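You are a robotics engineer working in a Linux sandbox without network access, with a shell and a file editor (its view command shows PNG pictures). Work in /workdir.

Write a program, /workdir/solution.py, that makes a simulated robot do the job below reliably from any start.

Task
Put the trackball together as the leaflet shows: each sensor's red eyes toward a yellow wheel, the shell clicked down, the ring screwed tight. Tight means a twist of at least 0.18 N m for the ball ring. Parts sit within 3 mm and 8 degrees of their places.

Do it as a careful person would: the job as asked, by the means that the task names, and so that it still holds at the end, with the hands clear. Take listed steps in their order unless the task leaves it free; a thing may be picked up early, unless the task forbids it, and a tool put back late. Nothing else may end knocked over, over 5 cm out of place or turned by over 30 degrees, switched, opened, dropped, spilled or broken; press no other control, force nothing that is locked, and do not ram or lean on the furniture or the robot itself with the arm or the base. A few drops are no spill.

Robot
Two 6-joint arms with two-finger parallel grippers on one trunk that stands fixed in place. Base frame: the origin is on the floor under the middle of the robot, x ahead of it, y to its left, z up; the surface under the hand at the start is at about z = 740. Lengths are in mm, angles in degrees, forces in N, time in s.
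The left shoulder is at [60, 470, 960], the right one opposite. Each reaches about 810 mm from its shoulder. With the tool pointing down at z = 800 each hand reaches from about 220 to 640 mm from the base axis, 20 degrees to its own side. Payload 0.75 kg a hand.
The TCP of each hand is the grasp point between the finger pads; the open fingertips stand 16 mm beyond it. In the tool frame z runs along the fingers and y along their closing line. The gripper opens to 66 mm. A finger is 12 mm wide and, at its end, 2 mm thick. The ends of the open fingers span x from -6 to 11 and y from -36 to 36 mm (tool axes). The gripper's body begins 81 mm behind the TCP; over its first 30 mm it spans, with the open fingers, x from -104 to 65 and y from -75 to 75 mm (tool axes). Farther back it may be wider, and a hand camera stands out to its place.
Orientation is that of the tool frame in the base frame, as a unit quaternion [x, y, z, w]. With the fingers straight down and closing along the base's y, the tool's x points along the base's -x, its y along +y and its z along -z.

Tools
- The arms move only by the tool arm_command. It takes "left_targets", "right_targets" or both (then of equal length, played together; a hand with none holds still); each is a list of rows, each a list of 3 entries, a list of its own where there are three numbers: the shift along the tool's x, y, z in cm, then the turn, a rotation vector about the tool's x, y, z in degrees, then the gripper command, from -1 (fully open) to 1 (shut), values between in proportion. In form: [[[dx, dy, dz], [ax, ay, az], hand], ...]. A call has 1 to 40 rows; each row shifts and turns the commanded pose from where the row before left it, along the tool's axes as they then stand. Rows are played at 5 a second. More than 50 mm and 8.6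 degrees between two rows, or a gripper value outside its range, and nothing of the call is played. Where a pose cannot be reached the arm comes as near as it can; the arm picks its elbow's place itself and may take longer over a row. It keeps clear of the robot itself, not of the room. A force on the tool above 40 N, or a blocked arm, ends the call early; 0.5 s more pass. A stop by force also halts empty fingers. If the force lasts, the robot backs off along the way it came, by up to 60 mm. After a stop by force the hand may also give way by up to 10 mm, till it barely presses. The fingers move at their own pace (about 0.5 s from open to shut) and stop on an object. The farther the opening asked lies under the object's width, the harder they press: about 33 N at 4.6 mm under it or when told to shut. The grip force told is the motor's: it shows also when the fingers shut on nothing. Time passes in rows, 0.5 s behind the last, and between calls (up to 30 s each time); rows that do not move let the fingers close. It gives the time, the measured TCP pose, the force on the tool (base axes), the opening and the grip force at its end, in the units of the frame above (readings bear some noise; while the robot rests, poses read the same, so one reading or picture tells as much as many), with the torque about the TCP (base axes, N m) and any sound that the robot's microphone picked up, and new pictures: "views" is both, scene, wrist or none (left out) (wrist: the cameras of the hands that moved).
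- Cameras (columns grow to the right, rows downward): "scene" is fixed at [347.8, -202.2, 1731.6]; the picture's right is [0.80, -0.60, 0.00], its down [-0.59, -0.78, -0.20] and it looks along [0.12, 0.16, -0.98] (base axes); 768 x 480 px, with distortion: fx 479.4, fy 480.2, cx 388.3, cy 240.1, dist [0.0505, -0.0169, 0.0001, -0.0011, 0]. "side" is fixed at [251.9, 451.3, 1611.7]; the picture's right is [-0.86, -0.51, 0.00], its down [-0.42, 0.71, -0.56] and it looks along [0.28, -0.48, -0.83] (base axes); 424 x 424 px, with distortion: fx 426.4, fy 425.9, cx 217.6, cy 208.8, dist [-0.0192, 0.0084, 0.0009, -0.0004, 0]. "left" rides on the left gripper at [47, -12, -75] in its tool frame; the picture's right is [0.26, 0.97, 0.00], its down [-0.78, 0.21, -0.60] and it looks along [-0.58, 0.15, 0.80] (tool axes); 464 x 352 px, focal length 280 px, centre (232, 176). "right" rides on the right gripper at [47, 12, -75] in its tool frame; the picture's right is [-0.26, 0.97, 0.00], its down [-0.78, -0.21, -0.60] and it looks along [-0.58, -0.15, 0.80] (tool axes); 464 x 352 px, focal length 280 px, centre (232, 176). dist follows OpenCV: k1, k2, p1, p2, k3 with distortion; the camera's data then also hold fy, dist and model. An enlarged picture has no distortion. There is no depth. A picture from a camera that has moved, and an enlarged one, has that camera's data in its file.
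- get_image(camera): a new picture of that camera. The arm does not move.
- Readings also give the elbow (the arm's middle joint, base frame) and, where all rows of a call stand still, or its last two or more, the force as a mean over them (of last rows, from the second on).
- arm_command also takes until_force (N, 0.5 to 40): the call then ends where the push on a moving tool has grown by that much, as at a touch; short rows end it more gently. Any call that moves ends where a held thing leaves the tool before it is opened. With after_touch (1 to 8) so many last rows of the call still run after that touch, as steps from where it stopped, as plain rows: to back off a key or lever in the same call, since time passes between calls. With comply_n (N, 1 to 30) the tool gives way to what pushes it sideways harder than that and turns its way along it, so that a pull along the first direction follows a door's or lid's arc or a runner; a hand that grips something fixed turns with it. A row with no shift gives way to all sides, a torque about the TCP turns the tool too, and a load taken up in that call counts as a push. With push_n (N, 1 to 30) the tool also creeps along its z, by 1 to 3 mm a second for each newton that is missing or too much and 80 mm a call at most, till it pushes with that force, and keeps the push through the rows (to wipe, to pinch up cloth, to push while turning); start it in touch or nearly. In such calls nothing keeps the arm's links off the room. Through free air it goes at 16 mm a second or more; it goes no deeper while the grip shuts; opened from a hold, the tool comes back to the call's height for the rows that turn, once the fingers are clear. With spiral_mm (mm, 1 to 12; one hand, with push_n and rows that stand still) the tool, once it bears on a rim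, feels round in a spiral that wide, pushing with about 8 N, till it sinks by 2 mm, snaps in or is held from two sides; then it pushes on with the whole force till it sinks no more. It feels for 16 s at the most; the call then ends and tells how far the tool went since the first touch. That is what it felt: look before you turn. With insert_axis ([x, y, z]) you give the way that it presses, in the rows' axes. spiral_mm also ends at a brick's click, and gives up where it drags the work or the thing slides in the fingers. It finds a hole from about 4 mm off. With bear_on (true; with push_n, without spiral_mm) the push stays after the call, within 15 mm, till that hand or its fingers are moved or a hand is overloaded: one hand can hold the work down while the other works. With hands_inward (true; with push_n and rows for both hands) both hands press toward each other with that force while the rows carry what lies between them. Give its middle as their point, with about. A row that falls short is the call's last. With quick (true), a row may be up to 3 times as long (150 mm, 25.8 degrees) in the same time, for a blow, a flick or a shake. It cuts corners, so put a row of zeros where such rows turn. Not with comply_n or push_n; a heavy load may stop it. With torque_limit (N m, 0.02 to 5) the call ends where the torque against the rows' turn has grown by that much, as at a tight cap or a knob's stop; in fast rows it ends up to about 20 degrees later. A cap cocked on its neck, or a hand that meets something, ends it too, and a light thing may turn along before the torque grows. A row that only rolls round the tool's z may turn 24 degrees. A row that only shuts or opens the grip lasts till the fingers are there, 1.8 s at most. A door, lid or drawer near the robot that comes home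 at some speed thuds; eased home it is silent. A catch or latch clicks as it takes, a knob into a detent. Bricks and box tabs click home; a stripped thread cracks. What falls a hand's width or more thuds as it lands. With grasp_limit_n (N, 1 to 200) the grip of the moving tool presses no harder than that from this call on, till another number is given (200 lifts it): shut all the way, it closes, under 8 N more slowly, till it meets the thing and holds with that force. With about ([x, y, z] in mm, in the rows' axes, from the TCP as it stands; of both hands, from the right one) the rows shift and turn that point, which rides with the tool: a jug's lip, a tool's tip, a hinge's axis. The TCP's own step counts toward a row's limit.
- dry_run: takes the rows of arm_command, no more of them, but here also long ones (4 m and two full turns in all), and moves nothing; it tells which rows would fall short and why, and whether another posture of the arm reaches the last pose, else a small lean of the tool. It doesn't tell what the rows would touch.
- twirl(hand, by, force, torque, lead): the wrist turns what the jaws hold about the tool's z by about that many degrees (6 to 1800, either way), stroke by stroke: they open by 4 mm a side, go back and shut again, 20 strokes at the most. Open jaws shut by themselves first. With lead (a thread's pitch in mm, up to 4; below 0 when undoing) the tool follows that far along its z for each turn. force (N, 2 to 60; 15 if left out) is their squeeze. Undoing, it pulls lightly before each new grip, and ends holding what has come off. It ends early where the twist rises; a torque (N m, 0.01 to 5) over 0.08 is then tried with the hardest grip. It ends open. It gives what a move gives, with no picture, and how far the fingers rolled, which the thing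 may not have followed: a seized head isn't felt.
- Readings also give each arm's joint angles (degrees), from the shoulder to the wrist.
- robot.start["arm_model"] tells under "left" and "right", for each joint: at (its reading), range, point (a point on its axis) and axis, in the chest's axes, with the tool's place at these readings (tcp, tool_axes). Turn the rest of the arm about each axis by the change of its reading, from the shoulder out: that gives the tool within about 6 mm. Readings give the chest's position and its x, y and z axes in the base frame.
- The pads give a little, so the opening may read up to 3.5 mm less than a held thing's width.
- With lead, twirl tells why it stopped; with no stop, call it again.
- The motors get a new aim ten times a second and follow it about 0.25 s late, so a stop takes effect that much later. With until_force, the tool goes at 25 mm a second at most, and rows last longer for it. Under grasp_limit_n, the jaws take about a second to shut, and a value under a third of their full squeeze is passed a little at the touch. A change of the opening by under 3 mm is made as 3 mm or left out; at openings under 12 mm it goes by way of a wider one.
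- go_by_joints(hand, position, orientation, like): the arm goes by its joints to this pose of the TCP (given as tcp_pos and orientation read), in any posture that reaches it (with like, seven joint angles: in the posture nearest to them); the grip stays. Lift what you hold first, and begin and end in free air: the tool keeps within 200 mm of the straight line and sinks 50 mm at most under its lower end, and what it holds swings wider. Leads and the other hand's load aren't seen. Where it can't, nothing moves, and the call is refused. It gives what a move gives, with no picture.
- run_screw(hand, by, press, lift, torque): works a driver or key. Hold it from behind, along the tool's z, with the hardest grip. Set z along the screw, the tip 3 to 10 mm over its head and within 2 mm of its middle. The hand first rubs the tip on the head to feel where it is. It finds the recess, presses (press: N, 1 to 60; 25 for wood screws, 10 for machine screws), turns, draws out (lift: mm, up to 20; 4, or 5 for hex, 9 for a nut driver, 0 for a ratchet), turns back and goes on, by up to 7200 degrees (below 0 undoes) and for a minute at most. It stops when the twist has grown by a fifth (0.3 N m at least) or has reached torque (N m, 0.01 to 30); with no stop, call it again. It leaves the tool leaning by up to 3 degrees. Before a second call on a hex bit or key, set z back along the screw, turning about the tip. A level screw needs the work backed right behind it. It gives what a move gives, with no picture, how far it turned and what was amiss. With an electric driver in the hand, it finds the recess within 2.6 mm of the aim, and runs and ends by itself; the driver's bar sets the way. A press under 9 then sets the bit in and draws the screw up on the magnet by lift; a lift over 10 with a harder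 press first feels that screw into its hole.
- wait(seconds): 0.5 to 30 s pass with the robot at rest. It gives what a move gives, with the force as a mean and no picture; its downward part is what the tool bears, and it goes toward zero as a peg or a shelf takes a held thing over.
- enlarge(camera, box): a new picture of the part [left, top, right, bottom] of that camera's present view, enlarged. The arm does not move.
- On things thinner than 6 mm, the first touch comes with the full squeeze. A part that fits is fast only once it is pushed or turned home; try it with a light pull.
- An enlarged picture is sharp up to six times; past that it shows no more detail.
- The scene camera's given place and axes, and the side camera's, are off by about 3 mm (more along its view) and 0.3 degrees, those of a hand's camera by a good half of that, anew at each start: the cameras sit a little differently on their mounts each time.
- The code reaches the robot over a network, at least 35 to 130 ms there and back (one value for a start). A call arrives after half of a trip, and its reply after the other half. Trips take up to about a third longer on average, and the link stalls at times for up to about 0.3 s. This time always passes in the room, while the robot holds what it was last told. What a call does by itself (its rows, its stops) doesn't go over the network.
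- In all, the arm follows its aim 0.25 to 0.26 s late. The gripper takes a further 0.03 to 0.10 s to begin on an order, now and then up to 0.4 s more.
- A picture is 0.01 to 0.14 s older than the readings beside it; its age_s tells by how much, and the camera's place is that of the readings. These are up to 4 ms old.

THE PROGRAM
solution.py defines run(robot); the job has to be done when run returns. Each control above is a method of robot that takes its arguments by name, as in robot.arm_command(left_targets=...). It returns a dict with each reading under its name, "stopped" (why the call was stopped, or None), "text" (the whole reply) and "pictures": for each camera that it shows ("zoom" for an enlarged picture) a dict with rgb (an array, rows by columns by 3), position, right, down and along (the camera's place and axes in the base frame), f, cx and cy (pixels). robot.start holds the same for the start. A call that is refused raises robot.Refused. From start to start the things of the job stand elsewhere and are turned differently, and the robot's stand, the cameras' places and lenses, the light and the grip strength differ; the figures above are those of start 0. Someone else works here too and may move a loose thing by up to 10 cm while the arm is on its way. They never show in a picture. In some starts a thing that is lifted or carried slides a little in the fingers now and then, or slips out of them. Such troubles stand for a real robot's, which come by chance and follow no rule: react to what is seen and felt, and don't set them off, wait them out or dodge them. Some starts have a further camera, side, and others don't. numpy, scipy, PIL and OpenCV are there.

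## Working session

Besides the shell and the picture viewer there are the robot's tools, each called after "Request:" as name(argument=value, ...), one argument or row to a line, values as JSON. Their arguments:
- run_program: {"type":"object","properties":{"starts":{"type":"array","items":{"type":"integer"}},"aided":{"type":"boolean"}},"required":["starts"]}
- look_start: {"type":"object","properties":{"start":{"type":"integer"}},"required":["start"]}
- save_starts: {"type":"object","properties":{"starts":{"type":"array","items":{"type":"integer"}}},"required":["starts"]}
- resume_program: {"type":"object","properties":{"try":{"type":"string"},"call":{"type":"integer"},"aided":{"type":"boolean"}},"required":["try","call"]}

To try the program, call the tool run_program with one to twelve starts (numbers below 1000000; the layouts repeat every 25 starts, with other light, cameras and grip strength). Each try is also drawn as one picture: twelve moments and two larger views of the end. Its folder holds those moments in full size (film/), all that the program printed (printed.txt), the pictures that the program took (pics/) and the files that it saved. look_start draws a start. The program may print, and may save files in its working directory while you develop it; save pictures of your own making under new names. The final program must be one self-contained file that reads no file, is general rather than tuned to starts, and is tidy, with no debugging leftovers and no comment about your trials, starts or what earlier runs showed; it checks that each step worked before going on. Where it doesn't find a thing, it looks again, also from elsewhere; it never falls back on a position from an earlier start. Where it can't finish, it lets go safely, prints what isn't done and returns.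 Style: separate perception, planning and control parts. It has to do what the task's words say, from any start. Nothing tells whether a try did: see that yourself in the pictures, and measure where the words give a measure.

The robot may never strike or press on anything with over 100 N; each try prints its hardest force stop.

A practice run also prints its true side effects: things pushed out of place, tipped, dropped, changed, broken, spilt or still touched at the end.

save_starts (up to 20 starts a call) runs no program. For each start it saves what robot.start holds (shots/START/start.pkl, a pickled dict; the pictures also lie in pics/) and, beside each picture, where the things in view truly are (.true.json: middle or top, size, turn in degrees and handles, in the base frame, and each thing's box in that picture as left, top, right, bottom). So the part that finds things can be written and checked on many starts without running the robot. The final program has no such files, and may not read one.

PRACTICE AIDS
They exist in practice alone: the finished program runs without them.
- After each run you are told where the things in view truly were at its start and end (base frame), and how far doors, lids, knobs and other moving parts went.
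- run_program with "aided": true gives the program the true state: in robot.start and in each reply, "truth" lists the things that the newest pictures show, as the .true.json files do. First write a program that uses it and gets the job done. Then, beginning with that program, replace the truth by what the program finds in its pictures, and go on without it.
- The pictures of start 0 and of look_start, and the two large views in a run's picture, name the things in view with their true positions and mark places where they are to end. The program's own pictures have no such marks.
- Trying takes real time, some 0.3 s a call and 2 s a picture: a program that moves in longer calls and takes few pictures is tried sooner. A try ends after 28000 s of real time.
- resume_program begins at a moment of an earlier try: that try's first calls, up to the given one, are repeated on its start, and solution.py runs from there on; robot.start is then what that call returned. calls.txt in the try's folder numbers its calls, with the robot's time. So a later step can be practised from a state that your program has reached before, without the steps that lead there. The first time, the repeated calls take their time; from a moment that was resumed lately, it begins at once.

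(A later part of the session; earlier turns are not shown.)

```bash
cd /workdir; cat src/00_head* src/05_const* src/10_geometry* src/20_shapes*
```

```text
"""Assemble the trackball: rollers, sensors, shell, ball and ring, in the leaflet's order."""
import itertools

import cv2
import numpy as np
from scipy import ndimage
from scipy.optimize import least_squares
from scipy.spatial import ConvexHull
from scipy.spatial.transform import Rotation
DARK_LEVEL = 12.0
EDGE_LEVEL = 0.02
# ----------------------------------------------------------------------------- geometry

X, Y, Z = np.eye(3)
DOWN = np.diag([-1.0, 1.0, -1.0])


def unit(v):
    v = np.asarray(v, float)
    return v / np.maximum(np.linalg.norm(v, axis=-1, keepdims=True), 1e-12)


def turn(vector):
    """Rotation matrix of a rotation vector in degrees."""
    return cv2.Rodrigues(np.radians(np.asarray(vector, float)))[0]


def turn_of(rotation):
    """Rotation vector, in degrees, of a rotation matrix."""
    return Rotation.from_matrix(rotation).as_rotvec(degrees=True)


def turn_between(a, b):
    """The shortest rotation that takes direction a to direction b."""
    axis = np.cross(unit(a), unit(b))
    return turn(unit(axis) * np.degrees(np.arctan2(np.linalg.norm(axis), unit(a) @ unit(b))))


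def pose(position=(0, 0, 0), rotation=None):
    frame = np.eye(4)
    frame[:3, 3] = position
    if rotation is not None:
        frame[:3, :3] = rotation
    return frame


def flat(x, y, z, yaw):
    return pose((x, y, z), turn(Z * yaw))


def inv(frame):
    return pose(-frame[:3, :3].T @ frame[:3, 3], frame[:3, :3].T)


def apply(frame, points):
    return np.asarray(points, float) @ frame[:3, :3].T + frame[:3, 3]


def shifted(frame, shift):
    return pose(frame[:3, 3] + shift, frame[:3, :3])


def blend(a, b, share):
    rotation = a[:3, :3] @ turn(turn_of(a[:3, :3].T @ b[:3, :3]) * share)
    return pose(a[:3, 3] + (b[:3, 3] - a[:3, 3]) * share, rotation)


def gap(a, b):
    """Distance and angle between two poses."""
    return np.linalg.norm(a[:3, 3] - b[:3, 3]), np.linalg.norm(turn_of(a[:3, :3].T @ b[:3, :3]))


def heading(vector):
    return np.degrees(np.arctan2(vector[1], vector[0]))


def angle(a, b):
    return np.degrees(np.arccos(np.clip(unit(a) @ unit(b), -1, 1)))


def wrap(degrees):
    return (degrees + 180) % 360 - 180


class Solid:
    """A convex body of one colour. Edges between nearly parallel faces count only as outline."""

    def __init__(self, corners, colour, trace=True):
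        self.corners = np.asarray(corners, float)
        self.colour = np.asarray(colour, float)
        self.trace = trace
        hull = ConvexHull(self.corners)
        self.planes = hull.equations[np.unique(np.round(hull.equations, 4) + 0.0, axis=0, return_index=True)[1]]
        ends, sides = [], []
        for i, (triangle, others) in enumerate(zip(hull.simplices, hull.neighbors)):
            for k, j in enumerate(others):
                if j > i and hull.equations[i, :3] @ hull.equations[j, :3] < 0.99999:
                    ends.append(self.corners[np.delete(triangle, k)])
                    sides.append(hull.equations[[i, j], :3])
        self.ends, self.sides = np.array(ends), np.array(sides)

    def moved(self, frame):
        return Solid(apply(frame, self.corners), self.colour, self.trace)


def block(xs, ys, zs, colour, trace=True):
    return Solid(list(itertools.product(xs, ys, zs)), colour, trace)


def prism(axis, span, outline, colour, trace=True):
    """An outline, given in the other two coordinates, drawn out along an axis."""
    return Solid([np.insert(np.array(p, float), axis, s) for p in outline for s in span], colour, trace)


def circle(radius, count=32, start=0.0):
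    a = np.radians(start) + np.arange(count) * 2 * np.pi / count
    return radius * np.stack([np.cos(a), np.sin(a)], 1)


def tube(inner, outer, zs, colour, count=32):
    a, b = circle(inner, count), circle(outer, count)
    return [prism(2, zs, [a[k - 1], a[k], b[k - 1], b[k]], colour) for k in range(count)]


class Shape:
    """A rigid thing made of solids, with points sampled along its edges."""

    def __init__(self, solids, spacing=1.0):
        self.solids = solids
        self.colours = np.array([s.colour for s in solids])
        self.corners = np.concatenate([s.corners for s in solids])
        self.middles = np.array([(s.corners.max(0) + s.corners.min(0)) / 2 for s in solids])
        self.radii = np.array([np.linalg.norm(s.corners - m, axis=1).max() for s, m in zip(solids, self.middles)])
        points, tangents, sides = [], [], []
        for solid in solids:
            for (a, b), side in zip(solid.ends, solid.sides) if solid.trace else ():
                count = max(1, int(np.linalg.norm(b - a) / spacing))
                points.append(a + np.outer((np.arange(count) + 0.5) / count, b - a))
                tangents.append(np.tile(unit(b - a), (count, 1)))
                sides.append(np.tile(side, (count, 1, 1)))
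        if points:
            self.points, self.tangents, self.sides = map(np.concatenate, (points, tangents, sides))

    def cast(self, eye, rays):
        """Distance, solid (or -1) and face normal that each unit ray from the eye meets first."""
        depth, which, normal = np.full(len(rays), np.inf), np.full(len(rays), -1), np.zeros((len(rays), 3))
        offsets = self.middles - eye
        miss = (offsets ** 2).sum(1) - (rays @ offsets.T) ** 2
        for k, solid in enumerate(self.solids):
            near = np.flatnonzero(miss[:, k] <= self.radii[k] ** 2)
            if not len(near):
                continue
            slope = rays[near] @ solid.planes[:, :3].T
            slope[np.abs(slope) < 1e-9] = 1e-9
            along = -(solid.planes[:, :3] @ eye + solid.planes[:, 3]) / slope
            entries = np.where(slope < 0, along, -np.inf)
            face, enter = entries.argmax(1), entries.max(1)
            hit = (enter > 0) & (enter < np.where(slope > 0, along, np.inf).min(1)) & (enter < depth[near])
            depth[near[hit]], which[near[hit]], normal[near[hit]] = enter[hit], k, solid.planes[face[hit], :3]
        return depth, which, normal

    def clearance(self, points):
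        """A lower bound of each point's distance from the shape; negative inside."""
        return np.min([(points @ s.planes[:, :3].T + s.planes[:, 3]).max(1) for s in self.solids], 0)
# ----------------------------------------------------------------------------- the shapes of the things

INK, BLACK, RUBBER, GREY, STEEL = (25, 25, 27), (32, 32, 34), (55, 56, 60), (85, 88, 94), (150, 150, 150)
WHITE, CREAM, BUTTON, YELLOW = (222, 220, 210), (225, 215, 185), (130, 130, 132), (220, 165, 40)
GREEN, RED, BLUE, SKY, SLATE = (35, 115, 60), (190, 45, 42), (45, 75, 135), (120, 170, 205), (75, 110, 145)

TABLE = 740.0
TIP = pose((2.3, 0.0, 18.0))
SIDES = (-1, 1)


def finger(side, opening):
    inner = opening / 2
    wedge = [(x, side * (inner + y), z) for x, z in ((4.83, 0.0), (-4.83, -0.6)) for y in (-0.05, 1.85)]
    wedge += [(x, side * (inner + y), -80) for x, y in ((21.0, 7.6), (-34.3, 8.2), (20.6, 37.5), (-34.3, 37.5))]
    knuckle = prism(1, (side * (inner + 7), side * (inner + 28)), circle(11.5, 12) + (13.75, -66.6), INK, False)
    return [Solid(wedge, INK), knuckle]


def fingers(opening):
    return Shape(finger(-1, opening) + finger(1, opening))


def cradles(spans, end, floor, axis, colour):
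    """Two forks and two end walls for an axle along x."""
    seat, top, solids = axis - 3.1, axis + 3.5, []
    for span in spans:
        solids.append(block(span, (-6.35, 6.35), (floor, seat), colour))
        for s in SIDES:
            prong = [(s * 3.26, seat), (s * 6.35, seat), (s * 6.35, top), (s * 4.53, top), (s * 3.26, top - 2)]
            solids.append(prism(0, span, prong, colour))
    for s in SIDES:
        wall = [(s * end, floor), (s * (end + 2.1), floor), (s * (end + 2.1), top), (s * (end + 1.16), top), (s * end, top - 2.1)]
        solids.append(prism(1, (-6.35, 6.35), wall, colour))
    return solids


def encoder_cradles(floor, axis, colour):
    return cradles([(-16.1, -10.95), (20.95, 26.55)], 26.5, floor, axis, colour)


def idler_cradles(floor, axis, colour):
    return cradles([(-18.05, -12.45), (12.45, 18.05)], 18.0, floor, axis, colour)


def slot(inner, outer, zs, bevel, colour):
    """A pocket for a board that stands across x; inner and outer are half sizes."""
    solids = []
    for s, axis in itertools.product(SIDES, (0, 1)):
        a, b, reach = s * inner[axis], s * outer[axis], outer[1 - axis]
        outline = [(a, zs[0]), (b, zs[0]), (b, zs[1]), (a + s * bevel, zs[1]), (a, zs[1] - bevel)]
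        solids.append(prism(1 - axis, (-reach, reach), outline, colour))
    return solids


def placed(solids, frame):
    return [solid.moved(frame) for solid in solids]


# Places in the base's frame: its origin is on the table, the circuit board with the switches lies toward -y.
NECK = 12.65
ENCODER_SEATS = [flat(-13.1, NECK + 21.93, 20, 0), flat(21.93, NECK - 13.1, 20, 90)]
IDLER_SEAT = flat(-15.6, NECK - 15.6, 20, -45)
SENSOR_SEATS = [seat @ pose((-32.62, 0, 0)) for seat in ENCODER_SEATS]
SHELL_SEAT = pose((0, 0, 8))
BALL_SEAT = pose((0, NECK, 32))
RING_SEAT = pose((0, NECK, 35))


def base_solids():
    solids = [block((-54.65, 54.65), (-67.05, 67.05), (2, 7.95), GREY)]
    for s in SIDES:
        solids.append(block((s * 49.78, s * 51.67), (-64.1, 64.1), (7.95, 12.3), GREY))
        solids.append(block((-51.67, 51.67), (s * 62.2, s * 64.1), (7.95, 12.3), GREY))
        solids.append(block((s * 18.5, s * 31.45), (-53.35, -47.5), (9.6, 15.85), BLACK))
        solids.append(block((s * 23.4, s * 26.55), (-51.5, -49.35), (15.85, 17.2), RED))
    solids += [block((-42, 42), (-58.4, -42.45), (7.95, 9.6), GREEN), block((-9, 9), (-53.6, -47.25), (9.6, 12.6), BLACK)]
    for seat in ENCODER_SEATS:
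        solids += placed(encoder_cradles(-12.05, 0, WHITE), seat)
    for seat in SENSOR_SEATS:
        solids += placed(slot((0.85, 12.15), (3.82, 15.12), (-12.05, -4.07), 1.11, BLACK), seat)
    return solids + placed(idler_cradles(-12.05, 0, WHITE), IDLER_SEAT)


def shell_solids():
    buttons = [block((s * 5.2, s * 44.85), (-60.15, -38.45), (27.1, 30.2), BUTTON) for s in SIDES]
    neck = placed(tube(20.0, 22.7, (27.1, 31.9), CREAM), pose((0, NECK, 0)))
    return [block((-55, 55), (-67.5, 67.5), (0, 27.1), CREAM)] + buttons + neck


def holder_solids(half_width):
    return [block((-half_width, half_width), (-85, 85), (0, 10), SKY), block((-half_width, half_width), (81, 85), (10, 28), SKY)]


SENSOR_STANDS = [pose((50.5, 31.8, 22)), pose((50.5, -42.5, 22))]


def roller_holder_solids():
    solids = holder_solids(85) + placed(idler_cradles(10, 23, SLATE), pose((-38.6, -54.6, 0)))
    for y in (44.7, -2.4):
        solids += placed(encoder_cradles(10, 23, SLATE), pose((-38.6, y, 0)))
    for stand in SENSOR_STANDS:
        solids += placed(slot((1.7, 13.2), (4.1, 15.6), (-12, -4.9), 0.05, SLATE), stand)
    return solids


def rod(span, radius, colour):
    return prism(0, span, circle(radius, 40), colour)


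BASE = Shape(base_solids(), 0.7)
ENCODER = Shape([rod((-26, 26), 3, STEEL), rod((-9.45, 18.95), 6.03, RUBBER), rod((-22.85, -20.3), 10, YELLOW)], 0.4)
IDLER = Shape([rod((-17.5, 17.5), 3, STEEL), rod((-11.2, 11.2), 6.03, WHITE)], 0.4)
SENSOR = Shape([block((-0.8, 0.8), (-12, 12), (-12, 12), GREEN), block((0.8, 4.75), (-6, 6), (5.65, 11.3), BLACK)], 0.4)
SHELL = Shape(shell_solids(), 0.8)
BALL = Shape([Solid([(*p, 19.05 * np.sin(a)) for a in np.radians(np.arange(-84, 85, 12)) for p in circle(19.05 * np.cos(a), 30)], RED)], 1.0)
RING = Shape(tube(23, 26.8, (0, 9.5), BLUE) + tube(17.1, 23, (6.2, 9.5), BLUE), 0.5)
ROLLER_HOLDER = Shape(roller_holder_solids(), 1.0)
SHELL_HOLDER = Shape(holder_solids(110), 1.5)
```

```bash
cd /workdir; cat src/30_edges* src/34_survey* src/36_handcam*
```

```text
# ----------------------------------------------------------------------------- perception: fitting shapes to edges

class View:
    """A picture with its pinhole camera; frame is the camera's pose in the axes that things are fitted in."""

    def __init__(self, picture, frame=None):
        self.picture, self.rgb = picture, picture["rgb"]
        self.f, self.centre = picture["f"], np.array([picture["cx"], picture["cy"]]) - 0.5
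        self.size = np.array(self.rgb.shape[1::-1])
        self.frame = camera_pose(picture) if frame is None else frame
        self.log = cv2.GaussianBlur(np.log(self.rgb.astype(np.float32) + DARK_LEVEL), (0, 0), 0.8)

    def project(self, points):
        local = apply(inv(self.frame), points)
        return self.centre + self.f * local[..., :2] / np.maximum(local[..., 2:], 1.0)

    def rays(self, pixels):
        plane = (np.asarray(pixels, float) - self.centre) / self.f
        return unit(np.concatenate([plane, np.ones_like(plane[..., :1])], -1)) @ self.frame[:3, :3].T

    def at_height(self, pixels, z):
        rays = self.rays(pixels)
        return self.frame[:3, 3] + rays * ((z - self.frame[2, 3]) / rays[..., 2:])

    def inside(self, pixels, margin=0):
        return ((pixels >= margin) & (pixels <= self.size - 1 - margin)).all(-1)

    def scale(self, point):
        """Pixels per millimetre at a point."""
        return self.f / max(apply(inv(self.frame), point)[2], 1.0)


def camera_pose(picture):
    axes = np.array([picture["right"], picture["down"], picture["along"]], float).T
    return pose(picture["position"], Rotation.from_matrix(axes).as_matrix())


def sample(image, pixels):
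    pixels = pixels.astype(np.float32)
    return cv2.remap(image, pixels[..., 0], pixels[..., 1], cv2.INTER_LINEAR, borderMode=cv2.BORDER_REPLICATE)


def first_hits(view, pixels, things):
    """Distance, thing, colour (nan: nothing) and normal that is seen at each pixel."""
    rays = view.rays(pixels)
    depth, owner = np.full(len(rays), np.inf), np.full(len(rays), -1)
    colour, normal = np.full((len(rays), 3), np.nan), np.zeros((len(rays), 3))
    for k, (shape, frame) in enumerate(things):
        d, which, n = shape.cast(apply(inv(frame), view.frame[:3, 3]), rays @ frame[:3, :3])
        nearer = d < depth
        depth[nearer], owner[nearer] = d[nearer], k
        colour[nearer], normal[nearer] = shape.colours[which[nearer]], n[nearer] @ frame[:3, :3].T
    return depth, owner, colour, normal


class Outline:
    """The edge points of a shape that a view should show, and the change of colour across each."""

    def __init__(self, view, shape, frame, others=(), most=900, margin=3.0):
        self.view = view
        to_eye = apply(inv(frame), view.frame[:3, 3]) - shape.points
        facing = np.einsum("nkj,nj->nk", shape.sides, unit(to_eye)) > 0
        smooth = (shape.sides[:, 0] * shape.sides[:, 1]).sum(1) > 0.9
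        keep = np.where(smooth, facing.sum(1) == 1, facing.any(1))
        keep &= view.inside(view.project(apply(frame, shape.points)), 3)
        index = np.flatnonzero(keep)
        index = index[np.linspace(0, len(index) - 1, min(len(index), 3 * most)).astype(int)]
        self.index, self.points, self.tangents = index, shape.points[index], shape.tangents[index]
        self.step, self.weight = np.zeros((len(index), 3)), np.ones(len(index))
        if not len(index):
            return
        pixels, normals = self.locate(frame)
        distance = np.linalg.norm(to_eye[index], axis=1)
        own = [(shape, frame)]
        eye = apply(inv(frame), view.frame[:3, 3])
        keep = shape.cast(eye, -unit(to_eye[index]))[0] > distance - 0.4
        for side in (-margin, 0, margin) if others else ():
            keep &= first_hits(view, pixels + side * normals, others)[0] > distance - 0.4
        (d0, _, c0, n0), (d1, _, c1, n1) = (first_hits(view, pixels + s * normals, own) for s in (-1.2, 1.2))
        step = np.log(c1 + DARK_LEVEL) - np.log(c0 + DARK_LEVEL)
        same = np.abs(step).max(1) < 0.01
        keep &= ~(same & ((n0 * n1).sum(1) > 0.85)) & (np.isfinite(d0) | np.isfinite(d1))
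        step = np.nan_to_num(step)
        known = np.linalg.norm(step, axis=1) > 0.6
        self.step = np.where(known[:, None], unit(step), 0.0)
        self.weight = np.where(same, 0.5, 1.0)
        keep = np.flatnonzero(keep)
        self.select(keep[np.linspace(0, len(keep) - 1, min(len(keep), most)).astype(int)])

    def select(self, keep):
        for name in ("index", "points", "tangents", "step", "weight"):
            setattr(self, name, getattr(self, name)[keep])

    def locate(self, frame):
        pixels = self.view.project(apply(frame, self.points))
        along = unit(self.view.project(apply(frame, self.points + 0.1 * self.tangents)) - pixels)
        return pixels, along[:, ::-1] * [-1, 1]

    def responses(self, frame, reach):
        """Edge strength along each point's normal, from -reach to reach pixels."""
        pixels, normals = self.locate(frame)
        offsets = np.arange(-reach - 1, reach + 2)
        line = pixels[:, None] + normals[:, None] * offsets[None, :, None]
        along = normals[:, None, ::-1] * [-1, 1]
        profile = sum(sample(self.view.log, line + s * along) for s in (-1.0, 0.0, 1.0)) / 3
        slope = (profile[:, 2:] - profile[:, :-2]) / 2
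        signed = np.einsum("nkc,nc->nk", slope, self.step)
        return pixels, normals, np.where(self.step.any(1)[:, None], signed, np.linalg.norm(slope, axis=2))

    def search(self, frame, reach):
        """Note the strongest few edges that cross each point's normal."""
        self.pixels, self.normals, strength = self.responses(frame, reach + 1)
        left, mid, right = strength[:, :-2], strength[:, 1:-1], strength[:, 2:]
        peaks = np.where((mid > left) & (mid >= right) & (mid > EDGE_LEVEL), mid, 0)
        fine = 0.5 * (left - right) / np.minimum(left - 2 * mid + right, -1e-6)
        best = np.argsort(-peaks, axis=1)[:, :3]
        self.strength = np.take_along_axis(peaks, best, 1)
        self.offsets = best - reach + np.clip(np.take_along_axis(fine, best, 1), -0.5, 0.5)
        self.strength[self.strength < 0.2 * self.strength[:, :1]] = 0

    def misses(self, frame, points=None):
        """Signed distance in pixels to the nearest noted edge, and that edge's strength."""
        moved = self.view.project(apply(frame, self.points if points is None else points)) - self.pixels
        miss = np.where(self.strength > 0, (moved * self.normals).sum(1)[:, None] - self.offsets, 1e3)
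        nearest = np.abs(miss).argmin(1)[:, None]
        return np.take_along_axis(miss, nearest, 1)[:, 0], np.take_along_axis(self.strength, nearest, 1)[:, 0]

    def jacobian(self, frame):
        """Pixels along the normals per shift (mm) and turn (degrees) about the shape's origin."""
        lever = self.points @ frame[:3, :3].T
        local = apply(inv(self.view.frame), lever + frame[:3, 3])
        pull = np.c_[self.normals, -(self.normals * local[:, :2]).sum(1) / local[:, 2]] * self.view.f / local[:, 2:]
        pull = pull @ self.view.frame[:3, :3].T
        return np.c_[pull, np.radians(np.cross(lever, pull))]


class Fit:
    """A fitted pose, the share of the expected edges that were found, and the pose's uncertainty."""

    def __init__(self, frame, score=0.0, count=0, spread=None):
        self.frame, self.score, self.count = frame, score, count
        self.spread = np.full(6, np.inf) if spread is None else spread


def fit_shape(views, shape, frame, others=(), **options):
    return fit_shapes([(view, shape) for view in views], frame, others, **options)


def fit_shapes(seen, frame, others=(), reaches=(8, 4, 3), slack=(20, 20, 20, 10, 10, 10), most=700, prior=None):
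    """Pull shapes onto the edges of their views; slack is how far each freedom may go from the prior."""
    guess, stiffness = frame if prior is None else prior, np.diag(4.0 / np.square(np.asarray(slack, float)))
    for reach in reaches:
        outlines = [Outline(view, shape, frame, others, most) for view, shape in seen]
        outlines = [o for o in outlines if len(o.index) > 5]
        if not outlines:
            return Fit(frame)
        for outline in outlines:
            outline.search(frame, reach)
        for width in np.geomspace(1.3 * reach, max(0.45 * reach, 1.5), 6):
            away = np.r_[frame[:3, 3] - guess[:3, 3], turn_of(frame[:3, :3] @ guess[:3, :3].T)]
            normal, pull = stiffness.copy(), -stiffness @ away
            for outline in outlines:
                miss, strength = outline.misses(frame)
                weight = outline.weight * np.minimum(strength / 0.12, 1) * np.maximum(1 - (miss / width) ** 2, 0) ** 2
                jacobian = outline.jacobian(frame)
                normal += jacobian.T @ (jacobian * weight[:, None])
                pull -= jacobian.T @ (weight * miss)
            step = np.linalg.solve(normal, pull)
            frame = pose(frame[:3, 3] + step[:3], turn(step[3:]) @ frame[:3, :3])
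    weights = np.concatenate([o.weight for o in outlines])
    found = np.concatenate([np.abs(o.misses(frame)[0]) < 1.0 for o in outlines])
    return Fit(frame, weights[found].sum() / weights.sum(), int(found.sum()), 2 * np.sqrt(np.diag(np.linalg.inv(normal))))


def edge_votes(outline, frame, radius, stride):
    """How well the outline meets edges when it is slid over the picture by up to radius pixels."""
    small = cv2.resize(cv2.GaussianBlur(outline.view.log, (0, 0), 0.6 * stride), None, fx=1 / stride, fy=1 / stride,
                       interpolation=cv2.INTER_AREA)
    reach = int(radius / stride)
    pad = reach + 2
    gy, gx = (np.pad(g, ((pad, pad), (pad, pad), (0, 0))) for g in np.gradient(small, axis=(0, 1)))
    votes = np.zeros((2 * reach + 1, 2 * reach + 1), np.float32)
    pixels, normals = outline.locate(frame)
    seen = outline.view.inside(pixels)
    for pixel, (nx, ny), step, weight in zip(pixels[seen], normals[seen], outline.step[seen], outline.weight[seen]):
        u, v = np.round((pixel + 0.5) / stride - 0.5).astype(int) + 2
        window = np.s_[v:v + 2 * reach + 1, u:u + 2 * reach + 1]
        tint = (step if step.any() else np.full(3, 0.58)).astype(np.float32)
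        ax, ay = gx[window] @ tint, gy[window] @ tint
        across = ax * nx + ay * ny
        across = across if step.any() else np.abs(across)
        votes += weight * np.maximum(across - np.abs(ay * nx - ax * ny), 0) / (np.hypot(ax, ay) + 0.06)
    return votes / max(outline.weight.sum(), 1.0), reach


def find_shape(view, shape, frame, others=(), radius=12.0, spins=(0,), slack=(20, 20, 20, 10, 10, 10), tries=3, swing=False):
    """Search a view for a shape up to radius mm from the guess, and fit the best matches.

    With swing the guess is turned about the camera, as when the camera's direction is in doubt; else it is shifted.
    """
    outline = Outline(view, shape, frame, others, most=220)
    if len(outline.index) < 8:
        return Fit(frame)
    middle = apply(frame, outline.points.mean(0))
    eye, reach = view.frame[:3, 3], radius * view.scale(middle)
    stride = int(np.clip(np.ceil(reach / 30), 2, 4))
    peaks = []
    for spin in spins:
        spun = pose(middle, turn(frame[:3, 2] * spin)) @ pose(-middle) @ frame
        votes, half = edge_votes(outline, spun, reach, stride)
        for v, u in np.argwhere(votes == ndimage.maximum_filter(votes, 5)):
            peaks.append((votes[v, u], spun, (np.array([u, v]) - half) * stride))
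    peaks.sort(key=lambda peak: -peak[0])
    best = Fit(frame)
    for votes, spun, slide in peaks[:tries]:
        if votes < 0.7 * peaks[0][0]:
            break
        swivel = pose(eye, turn_between(middle - eye, view.rays(view.project(middle) + slide))) @ pose(-eye)
        start = swivel @ spun if swing else shifted(spun, apply(swivel, middle) - middle)
        fit = fit_shape([view], shape, start, others, reaches=(3 * stride + 2, 5, 3, 3), slack=slack, most=450)
        if fit.score > best.score:
            best = fit
    return best
# ----------------------------------------------------------------------------- perception: the table from above

TABLE_XS, TABLE_YS = (176, 720), (-520, 540)


def table_views(robot, camera="scene", detail=1.4):
    """Enlarged pictures that cover the table with about so many pixels to the millimetre."""
    whole = View(robot.start["pictures"][camera])
    pixels = whole.project(grid(TABLE_XS, TABLE_YS, TABLE, 20.0))
    pixels = pixels[whole.inside(pixels)]
    size = whole.size * min(1.0, whole.scale((450, 0, TABLE)) / detail)
    views = []
    for top in covering(pixels[:, 1], size[1], whole.size[1]):
        band = pixels[(pixels[:, 1] >= top) & (pixels[:, 1] <= top + size[1])]
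        for left in covering(band[:, 0], size[0], whole.size[0]):
            box = np.r_[left, top, left + size[0], top + size[1]].round().astype(int).tolist()
            views.append(View(robot.enlarge(camera=camera, box=box)["pictures"]["zoom"]))
    return views


def covering(values, length, limit):
    """Where the fewest overlapping stretches of that length begin that cover the values."""
    low, high = values.min(), max(values.max() - length, values.min())
    return np.clip(np.linspace(low, high, int(np.ceil((high - low) / (0.95 * length))) + 1), 0, limit - length)


class Map:
    """The table from straight above, a pixel to the millimetre; tones are log colours relative to the bare table."""

    HEIGHT = TABLE + 12

    def __init__(self, views):
        self.views = views
        xs, ys = np.meshgrid(np.arange(*TABLE_XS), np.arange(*TABLE_YS), indexing="ij")
        points = np.stack([xs, ys, np.full(xs.shape, self.HEIGHT)], -1)
        log, depth = np.zeros(points.shape, np.float32), np.zeros(xs.shape)
        for view in views:
            pixels = view.project(points)
            inside = np.minimum(pixels + 1, view.size - pixels).min(-1)
            tile = np.log(sample(view.rgb, pixels).astype(np.float32) + DARK_LEVEL)
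            shared = (inside > 1) & (depth > 1)
            if shared.sum() > 200:
                tile += np.median(log[shared] - tile[shared], 0)
            log[inside > depth] = tile[inside > depth]
            depth = np.maximum(depth, inside)
        self.seen = depth > 0
        self.tones = (log - self.bare_table(log)) * self.seen[..., None]

    def bare_table(self, log):
        """The table's log colour, filled in smoothly under the things on it."""
        small, seen = log[::8, ::8], self.seen[::8, ::8]
        table = np.median(small[seen], 0) * np.ones_like(small)
        for blur, band in ((20, 0.3), (12, 0.2), (7, 0.14), (5, 0.1), (4, 0.1)):
            miss = small - table
            tint = np.linalg.norm(miss - miss.mean(-1, keepdims=True), axis=-1)
            weight = (seen * np.exp(-(miss.mean(-1) / band) ** 2 - (tint / 0.035) ** 2))[..., None].astype(np.float32)
            table = table + cv2.GaussianBlur(weight * miss, (0, 0), blur) / (cv2.GaussianBlur(weight, (0, 0), blur)[..., None] + 0.03)
        return cv2.resize(table, log.shape[1::-1])
# ----------------------------------------------------------------------------- perception: the hand's camera

def hand_view(arm, points=None, margin=0.0):
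    """A picture from the hand; with points, enlarged to hold them and a margin in mm around them."""
    frame = arm.hand @ arm.mount
    if points is None:
        return View(arm.robot.get_image(camera=arm.side)["pictures"][arm.side], frame)
    return View(enlarged(arm.robot, arm.side, View(arm.robot.start["pictures"][arm.side], frame), points, margin), frame)


def enlarged(robot, camera, view, points, margin):
    pixels, pad = view.project(points), margin * view.scale(np.mean(points, 0))
    low, high = pixels.min(0) - pad, pixels.max(0) + pad
    half = np.clip(((high - low) / view.size).max(), 1 / 6, 1) * view.size / 2
    middle = np.clip((low + high) / 2, half, view.size - half)
    box = np.r_[middle - half, middle + half].round().astype(int).tolist()
    return robot.enlarge(camera=camera, box=box)["pictures"]["zoom"]


def own_fingers(arm):
    return [(fingers(arm.opening), arm.hand)]


def calibrate_mount(arm):
    """Find how the camera sits by the look of the fingers at two openings."""
    seen = []
    for opening in (16.0, 50.0):
        arm.grip(opening)
        seen.append((View(hand_view(arm).picture, arm.mount), fingers(arm.opening)))
    best, best_score = np.eye(4), 0.0
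    for view, shape in seen:
        guess = find_shape(view, shape, np.eye(4), radius=5.0, slack=(3, 3, 3, 0.15, 0.15, 0.15)).frame
        fit = fit_shapes(seen, guess, reaches=(6, 4, 3), slack=(3, 3, 3, 0.15, 0.15, 0.15))
        if fit.score > best_score:
            best, best_score = fit.frame, fit.score
    if best_score > 0.55:
        arm.mount = inv(best) @ arm.mount
    return best_score
```

```bash
cd /workdir; cat src/40_chain* src/45_room* src/60_arm*
```

```text
# ----------------------------------------------------------------------------- planning: the arm's kinematics

JOINTS = [0, 1, 3, 4, 5, 6]
WRIST_REACH = 592.0


class Chain:
    """Kinematics of one arm up to the point between its fingertips, with joint angles in degrees."""

    def __init__(self, model, chest):
        self.rest = np.array(model["at"], float)[JOINTS]
        self.limits = np.array(model["range"], float)[JOINTS]
        self.points = apply(chest, np.array(model["point"], float)[JOINTS])
        self.axes = unit(np.array(model["axis"], float)[JOINTS]) @ chest[:3, :3].T
        self.tool = chest @ pose(model["tcp"], Rotation.from_matrix(np.array(model["tool_axes"]).T).as_matrix()) @ TIP

    def links(self, joints):
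        """The tool's pose, and each joint's point and axis."""
        rotation, shift, points, axes = np.eye(3), np.zeros(3), [], []
        for point, axis, change in zip(self.points, self.axes, joints - self.rest):
            points.append(rotation @ point + shift)
            axes.append(rotation @ axis)
            rotation = rotation @ turn(axis * change)
            shift = points[-1] - rotation @ point
        return pose(shift, rotation) @ self.tool, np.array(points), np.array(axes)

    def forward(self, joints):
        return self.links(joints)[0]

    def jacobian(self, joints):
        """The tool's pose, and its shift (mm) and turn (degrees) per degree of each joint."""
        tool, points, axes = self.links(joints)
        return tool, np.r_[np.radians(np.cross(axes, tool[:3, 3] - points)).T, axes.T]

    def inverse(self, target, joints):
        """Joint angles near the given ones that reach the target, or None."""
        joints = np.array(joints, float)
        for _ in range(25):
            tool, jacobian = self.jacobian(joints)
            error = np.r_[target[:3, 3] - tool[:3, 3], turn_of(target[:3, :3] @ tool[:3, :3].T)]
            if np.abs(error).max() < 0.002:
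                return joints
            step = np.linalg.solve(jacobian.T @ jacobian + 1e-5 * np.eye(6), jacobian.T @ error)
            joints += step / max(1.0, np.abs(step).max() / 25)
        return None

    def reach(self, target):
        """Joint angles, elbow up and well within the limits, that reach the target, or None."""
        wrist = apply(target, apply(inv(self.tool), self.points[4])) - self.points[1]
        if np.linalg.norm(wrist) > WRIST_REACH:
            return None
        seed = np.array([-heading(wrist), 35.0, 75.0, 0.0, 60.0, 0.0])
        rest = self.forward(seed)[:3, :3].T @ target[:3, :3]
        seed[5] = np.sign(self.axes[5] @ self.tool[:3, 2]) * heading(rest[:2, 0] + [rest[1, 1], -rest[0, 1]])
        joints = self.inverse(target, seed)
        if joints is None:
            return None
        joints[5] = wrap(joints[5])
        roomy = (joints > self.limits[:, 0] + 7).all() and (joints < self.limits[:, 1] - 7).all()
        return joints if roomy and joints[4] > 12 and abs(joints[3]) < 85 else None

    def leaning(self, target):
        """The target, leaned away from the shoulder no more than it takes to reach it, or None."""
        across = unit(np.cross(target[:3, 3] - self.points[1], Z))
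        for lean in range(0, 61, 3):
            hand = pose(target[:3, 3], turn(across * lean) @ target[:3, :3])
            if self.reach(hand) is not None:
                return hand
        return None
# ----------------------------------------------------------------------------- planning: room for the hand

DECK = Shape([block((-200, 170), (-650, 650), (0, 815), INK, False)])


class Thing:
    def __init__(self, name, shape, frame):
        self.name, self.shape, self.frame = name, shape, frame

    @property
    def body(self):
        return self.shape, self.frame

    @property
    def place(self):
        return self.frame[:3, 3]


def grid(xs, ys, z, spacing):
    xs, ys = (np.linspace(a, b, int(abs(b - a) / spacing) + 2) for a, b in (xs, ys))
    return np.array([(x, y, z) for x in xs for y in ys])


def finger_points():
    """Points over one finger whose gripping face lies at y = 0."""
    rings = []
    for height in np.r_[0:24:2.0, 24:81:7.0]:
        xs, ys = (-5 - 0.37 * height, 5 + 0.2 * height), (0.09 * height, 2 + 0.445 * height)
        ring = grid(xs, ys, -height, 2.5 if height < 24 else 8.0)
        rings.append(ring[np.isin(ring[:, 0], xs) | np.isin(ring[:, 1], ys)])
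    return np.concatenate(rings)


FINGER_POINTS = finger_points()
BODY_POINTS = np.concatenate([grid((-107, 63), (-75, 75), z, 15.0) for z in (-99, -129)] + [grid((25, 85), (-45, 45), -82, 15.0)])


def room(hand, opening, bodies, reach=25.0):
    """How far the fingers, and how far the gripper's body, keep from the table and from the bodies."""
    side = FINGER_POINTS + Y * opening / 2
    return [distance(apply(hand, points), bodies, reach) for points in (np.r_[side, side * [1, -1, 1]], BODY_POINTS)]


def distance(points, bodies, reach=25.0):
    least = min(reach, points[:, 2].min() - TABLE)
    for shape, frame in bodies:
        local = apply(inv(frame), points)
        local = local[((local > shape.corners.min(0) - least) & (local < shape.corners.max(0) + least)).all(1)]
        if len(local):
            least = min(least, shape.clearance(local).min())
        if least < 0:
            break
    return least


def backed(hand, by):
    return hand @ pose(-Z * by)
# ----------------------------------------------------------------------------- control: one arm

SLACK = np.array([0.31, 0.66, 0.42, 0.07, 0.08, 0.23])
AIM_SCATTER = np.array([0.11, 0.16, 0.23, 0.13, 0.22, 0.19])
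STIFFNESS = np.radians([45.0, 150.0, 170.0, 10.0, 37.0, 10.0]) * 1000
ZERO_SPREAD = np.array([0.7, 0.7, 1.0, 1.5, 2.0, 2.0])
ZERO_DRIFT = np.array([0.1, 0.15, 0.15, 0.3, 0.3, 0.3])
FULL_OPENING = 66.0
FOLLOW_LOG = []  #dev


class Setback(Exception):
    """A step did not go as planned; the job looks again and retries."""


class Arm:
    """Moves the point between the fingertips, making up for the joints' friction, sag and zero errors."""

    def __init__(self, robot, side):
        start = robot.start
        self.robot, self.side, self.sign = robot, side, 1 if side == "left" else -1
        chest = pose(start["chest position"], Rotation.from_matrix(np.array(start["chest axes"]).T).as_matrix())
        self.chain = Chain(start["arm_model"][side], chest)
        self.zero_error, self.zero_spread = np.zeros(6), np.diag(ZERO_SPREAD ** 2)
        self.sag, self.sag_spread = np.array([0.0, 0.32, -0.55, 0.0, -0.08, 0.0]), np.square([0.03, 0.15, 0.15, 0.04, 0.05, 0.05])
        self.take(start)
        self.aim, self.learnt_at = self.chain.forward(self.joints), self.joints
        self.asked = FULL_OPENING
        lens = apply(inv(self.aim), start["pictures"][side]["position"])
        self.mount = pose(lens, turn(Z * -15 * self.sign) @ turn(Y * -36.65) @ turn(Z * 90))

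    def take(self, reply):
        def read(name):
            return np.array(reply[f"{self.side}_{name}"], float)

        reading = pose(read("tcp_pos"), Rotation.from_quat(read("orientation")).as_matrix()) @ TIP
        rough = read("joint angles")[JOINTS]
        exact = self.chain.inverse(reading, rough)
        self.joints = rough if exact is None else exact
        self.opening, self.force = float(read("gripper_width")), read("ft_force")
        self.reply = reply
        if 'heard' in reply['text'] or 'ound' in reply['text']: print('   SOUND', [l for l in reply['text'].splitlines() if 'heard' in l or 'ound' in l][:2])  #dev

    @property
    def hand(self):
        return self.chain.forward(self.joints + self.zero_error)

    def learn_errors(self, seen, known, doubt):
        """Revise the joints' zero errors by a thing seen at one pose and known, within doubt, to be at another.

        Returns the seen pose as the revised hand has it.
        """
        held = inv(self.hand) @ seen
        drift = ZERO_DRIFT * min(1.0, 0.15 + np.abs(self.joints - self.learnt_at).max() / 40)
        self.zero_spread += np.diag(drift ** 2)
        _, points, axes = self.chain.links(self.joints + self.zero_error)
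        effect = np.r_[np.radians(np.cross(axes, seen[:3, 3] - points)).T, axes.T]
        miss = np.r_[known[:3, 3] - seen[:3, 3], turn_of(known[:3, :3] @ seen[:3, :3].T)]
        gain = self.zero_spread @ effect.T @ np.linalg.inv(effect @ self.zero_spread @ effect.T + np.diag(np.square(doubt)))
        self.zero_error = self.zero_error + gain @ miss
        self.zero_spread -= gain @ effect @ self.zero_spread
        self.learnt_at = self.joints
        return self.hand @ held

    def rest(self, seconds=0.5):
        self.take(self.robot.wait(seconds=seconds))

    def play(self, aims, **options):
        """Send aims as rows, rounded as the robot rounds them."""
        rows, grip = [], float(np.clip(1 - 2 * self.asked / FULL_OPENING, -1, 1))
        for aim in aims:
            distance, twist = gap(self.aim @ inv(TIP), aim @ inv(TIP))
            for left in range(int(max(distance / 45, twist / 8.3)) + 1, 0, -1):
                change = TIP @ inv(self.aim) @ blend(self.aim, aim, 1 / left) @ inv(TIP)
                shift, spin = change[:3, 3].round(1), turn_of(change[:3, :3]).round(1)
                self.aim = self.aim @ inv(TIP) @ pose(shift, turn(spin)) @ TIP
                rows.append([(shift / 10).round(2).tolist(), spin.tolist(), grip])
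        for first in range(0, len(rows), 40):
            self.take(self.robot.arm_command(**{f"{self.side}_targets": rows[first:first + 40]}, **options))
            if self.reply["stopped"]:
                self.forget_aim()
                raise Setback(f"the {self.side} arm was stopped: {self.reply['stopped']}")

    def forget_aim(self):
        self.aim, self.lost = self.chain.forward(self.joints), True

    def aim_for(self, readings, lead=0.0):
        """The aim that holds the joints at these readings, with a lead of so many degrees."""
        tool, points, _ = self.chain.links(readings)
        lever = np.linalg.norm((apply(tool, -110 * Z) - points[1])[:2])
        return self.chain.forward(readings + self.sag + lead - 0.00315 * lever * np.eye(6)[1])

    def jump(self, target):
        """Go by the robot's own joint move, which also makes the aim known again."""
        joints = self.chain.reach(target)
        self.aim = self.aim_for(joints - self.zero_error)
        tcp = self.aim @ inv(TIP)
        self.take(self.robot.go_by_joints(hand=self.side, position=tcp[:3, 3].tolist(), like=np.insert(joints, 2, 0.0).tolist(),
                                          orientation=Rotation.from_matrix(tcp[:3, :3]).as_quat().tolist()))
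        self.lost = False

    def follow(self, *legs):
        """Run through legs of true joint angles, each joint leading by its slack in the way that it goes."""
        here, aims = self.joints, []
        for leg in legs:
            readings = np.array(leg) - self.zero_error
            ways = np.clip(np.diff(np.r_[[here], readings], axis=0) * len(leg) / 0.06, -1, 1)
            aims += [self.aim_for(q, way * SLACK) for q, way in zip([here, *readings], [ways[0], *ways])]
            self.sag_spread += (AIM_SCATTER / 3) ** 2 * min(1.0, 0.1 + np.abs(readings[-1] - here).max() / 40)
            here = readings[-1]
        before = self.joints  #dev
        self.play(aims + aims[-1:])
        FOLLOW_LOG.append(dict(side=self.side, before=before, want=here, got=self.joints, sag=self.sag.copy(), way=ways[-1], aim=self.chain.inverse(self.aim, self.joints), J=self.chain.jacobian(self.joints)[1], links=self.chain.links(self.joints), legs=len(legs)))  #dev
        return here - self.joints, np.abs(ways[-1]) > 0.9

    def follow_freely(self, *legs):
        """Follow legs through free air, and learn the joints' sag from where they end."""
        short, moved = self.follow(*legs)
        gain = moved * self.sag_spread / (self.sag_spread + AIM_SCATTER ** 2)
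        self.sag += gain * np.clip(short, -1.0, 1.0)
        self.sag_spread *= 1 - gain

    def line(self, start, end, step):
        """True joint angles along a straight line, easing in and out."""
        distance, twist = gap(start, end)
        count = int(max(distance / step, twist / 4)) + 1
        shares = (np.arange(count) + 1) / count
        leg = [self.joints + self.zero_error]
        for share in shares + 0.5 * np.sin(2 * np.pi * shares) / (-2 * np.pi):
            leg.append(self.chain.inverse(blend(start, end, share), leg[-1]))
            if leg[-1] is None:
                raise Setback(f"the {self.side} arm cannot reach")
        return leg[1:]

    def glide(self, target, step=6.0):
        self.follow_freely(self.line(self.hand, target, step))

    def swing(self, target):
        """Go by the joints, at a height between those of both ends."""
        start, end = self.joints + self.zero_error, self.chain.reach(target)
        if end is None:
            raise Setback(f"the {self.side} arm cannot reach")
        count = int(max(gap(self.hand, target)[0] / 26, np.abs(end - start)[:5].max() / 4, gap(self.hand, target)[1] / 4.7, abs(end - start)[5] / 8)) + 2
        shares = (np.arange(count) + 1) / count
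        leg = []
        for share in shares + 0.7 * np.sin(2 * np.pi * shares) / (-2 * np.pi):
            joints = start + (end - start) * share
            hand = self.chain.forward(joints)
            hand[2, 3] = self.hand[2, 3] + (target[2, 3] - self.hand[2, 3]) * share
            level = self.chain.inverse(hand, joints)
            leg.append(joints if level is None else level)
        self.follow_freely(leg)

    def settle(self, target, within=0.5, tries=8):
        """Come down onto the target until the hand is that near to it sideways; returns whether it is."""
        for _ in range(tries):
            above = shifted(target, 2 * Z)
            if self.hand[2, 3] > above[2, 3]:
                self.follow_freely(self.line(self.hand, target, 3.0))
            else:
                self.follow_freely(self.line(self.hand, above, 3.0), self.line(above, target, 3.0))
            miss = self.hand[:3, 3] - target[:3, 3]
            if np.abs(miss[:2]).max() < within and abs(miss[2]) < within + 0.8:
                return True
        return False

    def nudge(self, shift, step=1.5):
        """Shift the aim without turning it, which the arm does most truly."""
        count = int(np.ceil(np.linalg.norm(shift) / step))
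        self.play([shifted(self.aim, shift * (k + 1) / count) for k in range(count)])

    def lean(self, hand, force, rows=4):
        """Aim so far beyond the given pose that the soft joints press with this force there."""
        joints = self.chain.inverse(hand, self.joints + self.zero_error)
        lead = self.chain.jacobian(joints)[1][:3].T @ force * np.degrees(1) / STIFFNESS
        aim = self.aim_for(joints - self.zero_error, lead + SLACK * np.clip(lead / 0.1, -1, 1))
        self.play([blend(self.aim, aim, min(1.0, (k + 1) / rows)) for k in range(rows + 1)])

    def grip(self, opening, **options):
        self.asked = opening
        self.play([self.aim] * 3, **options)
```

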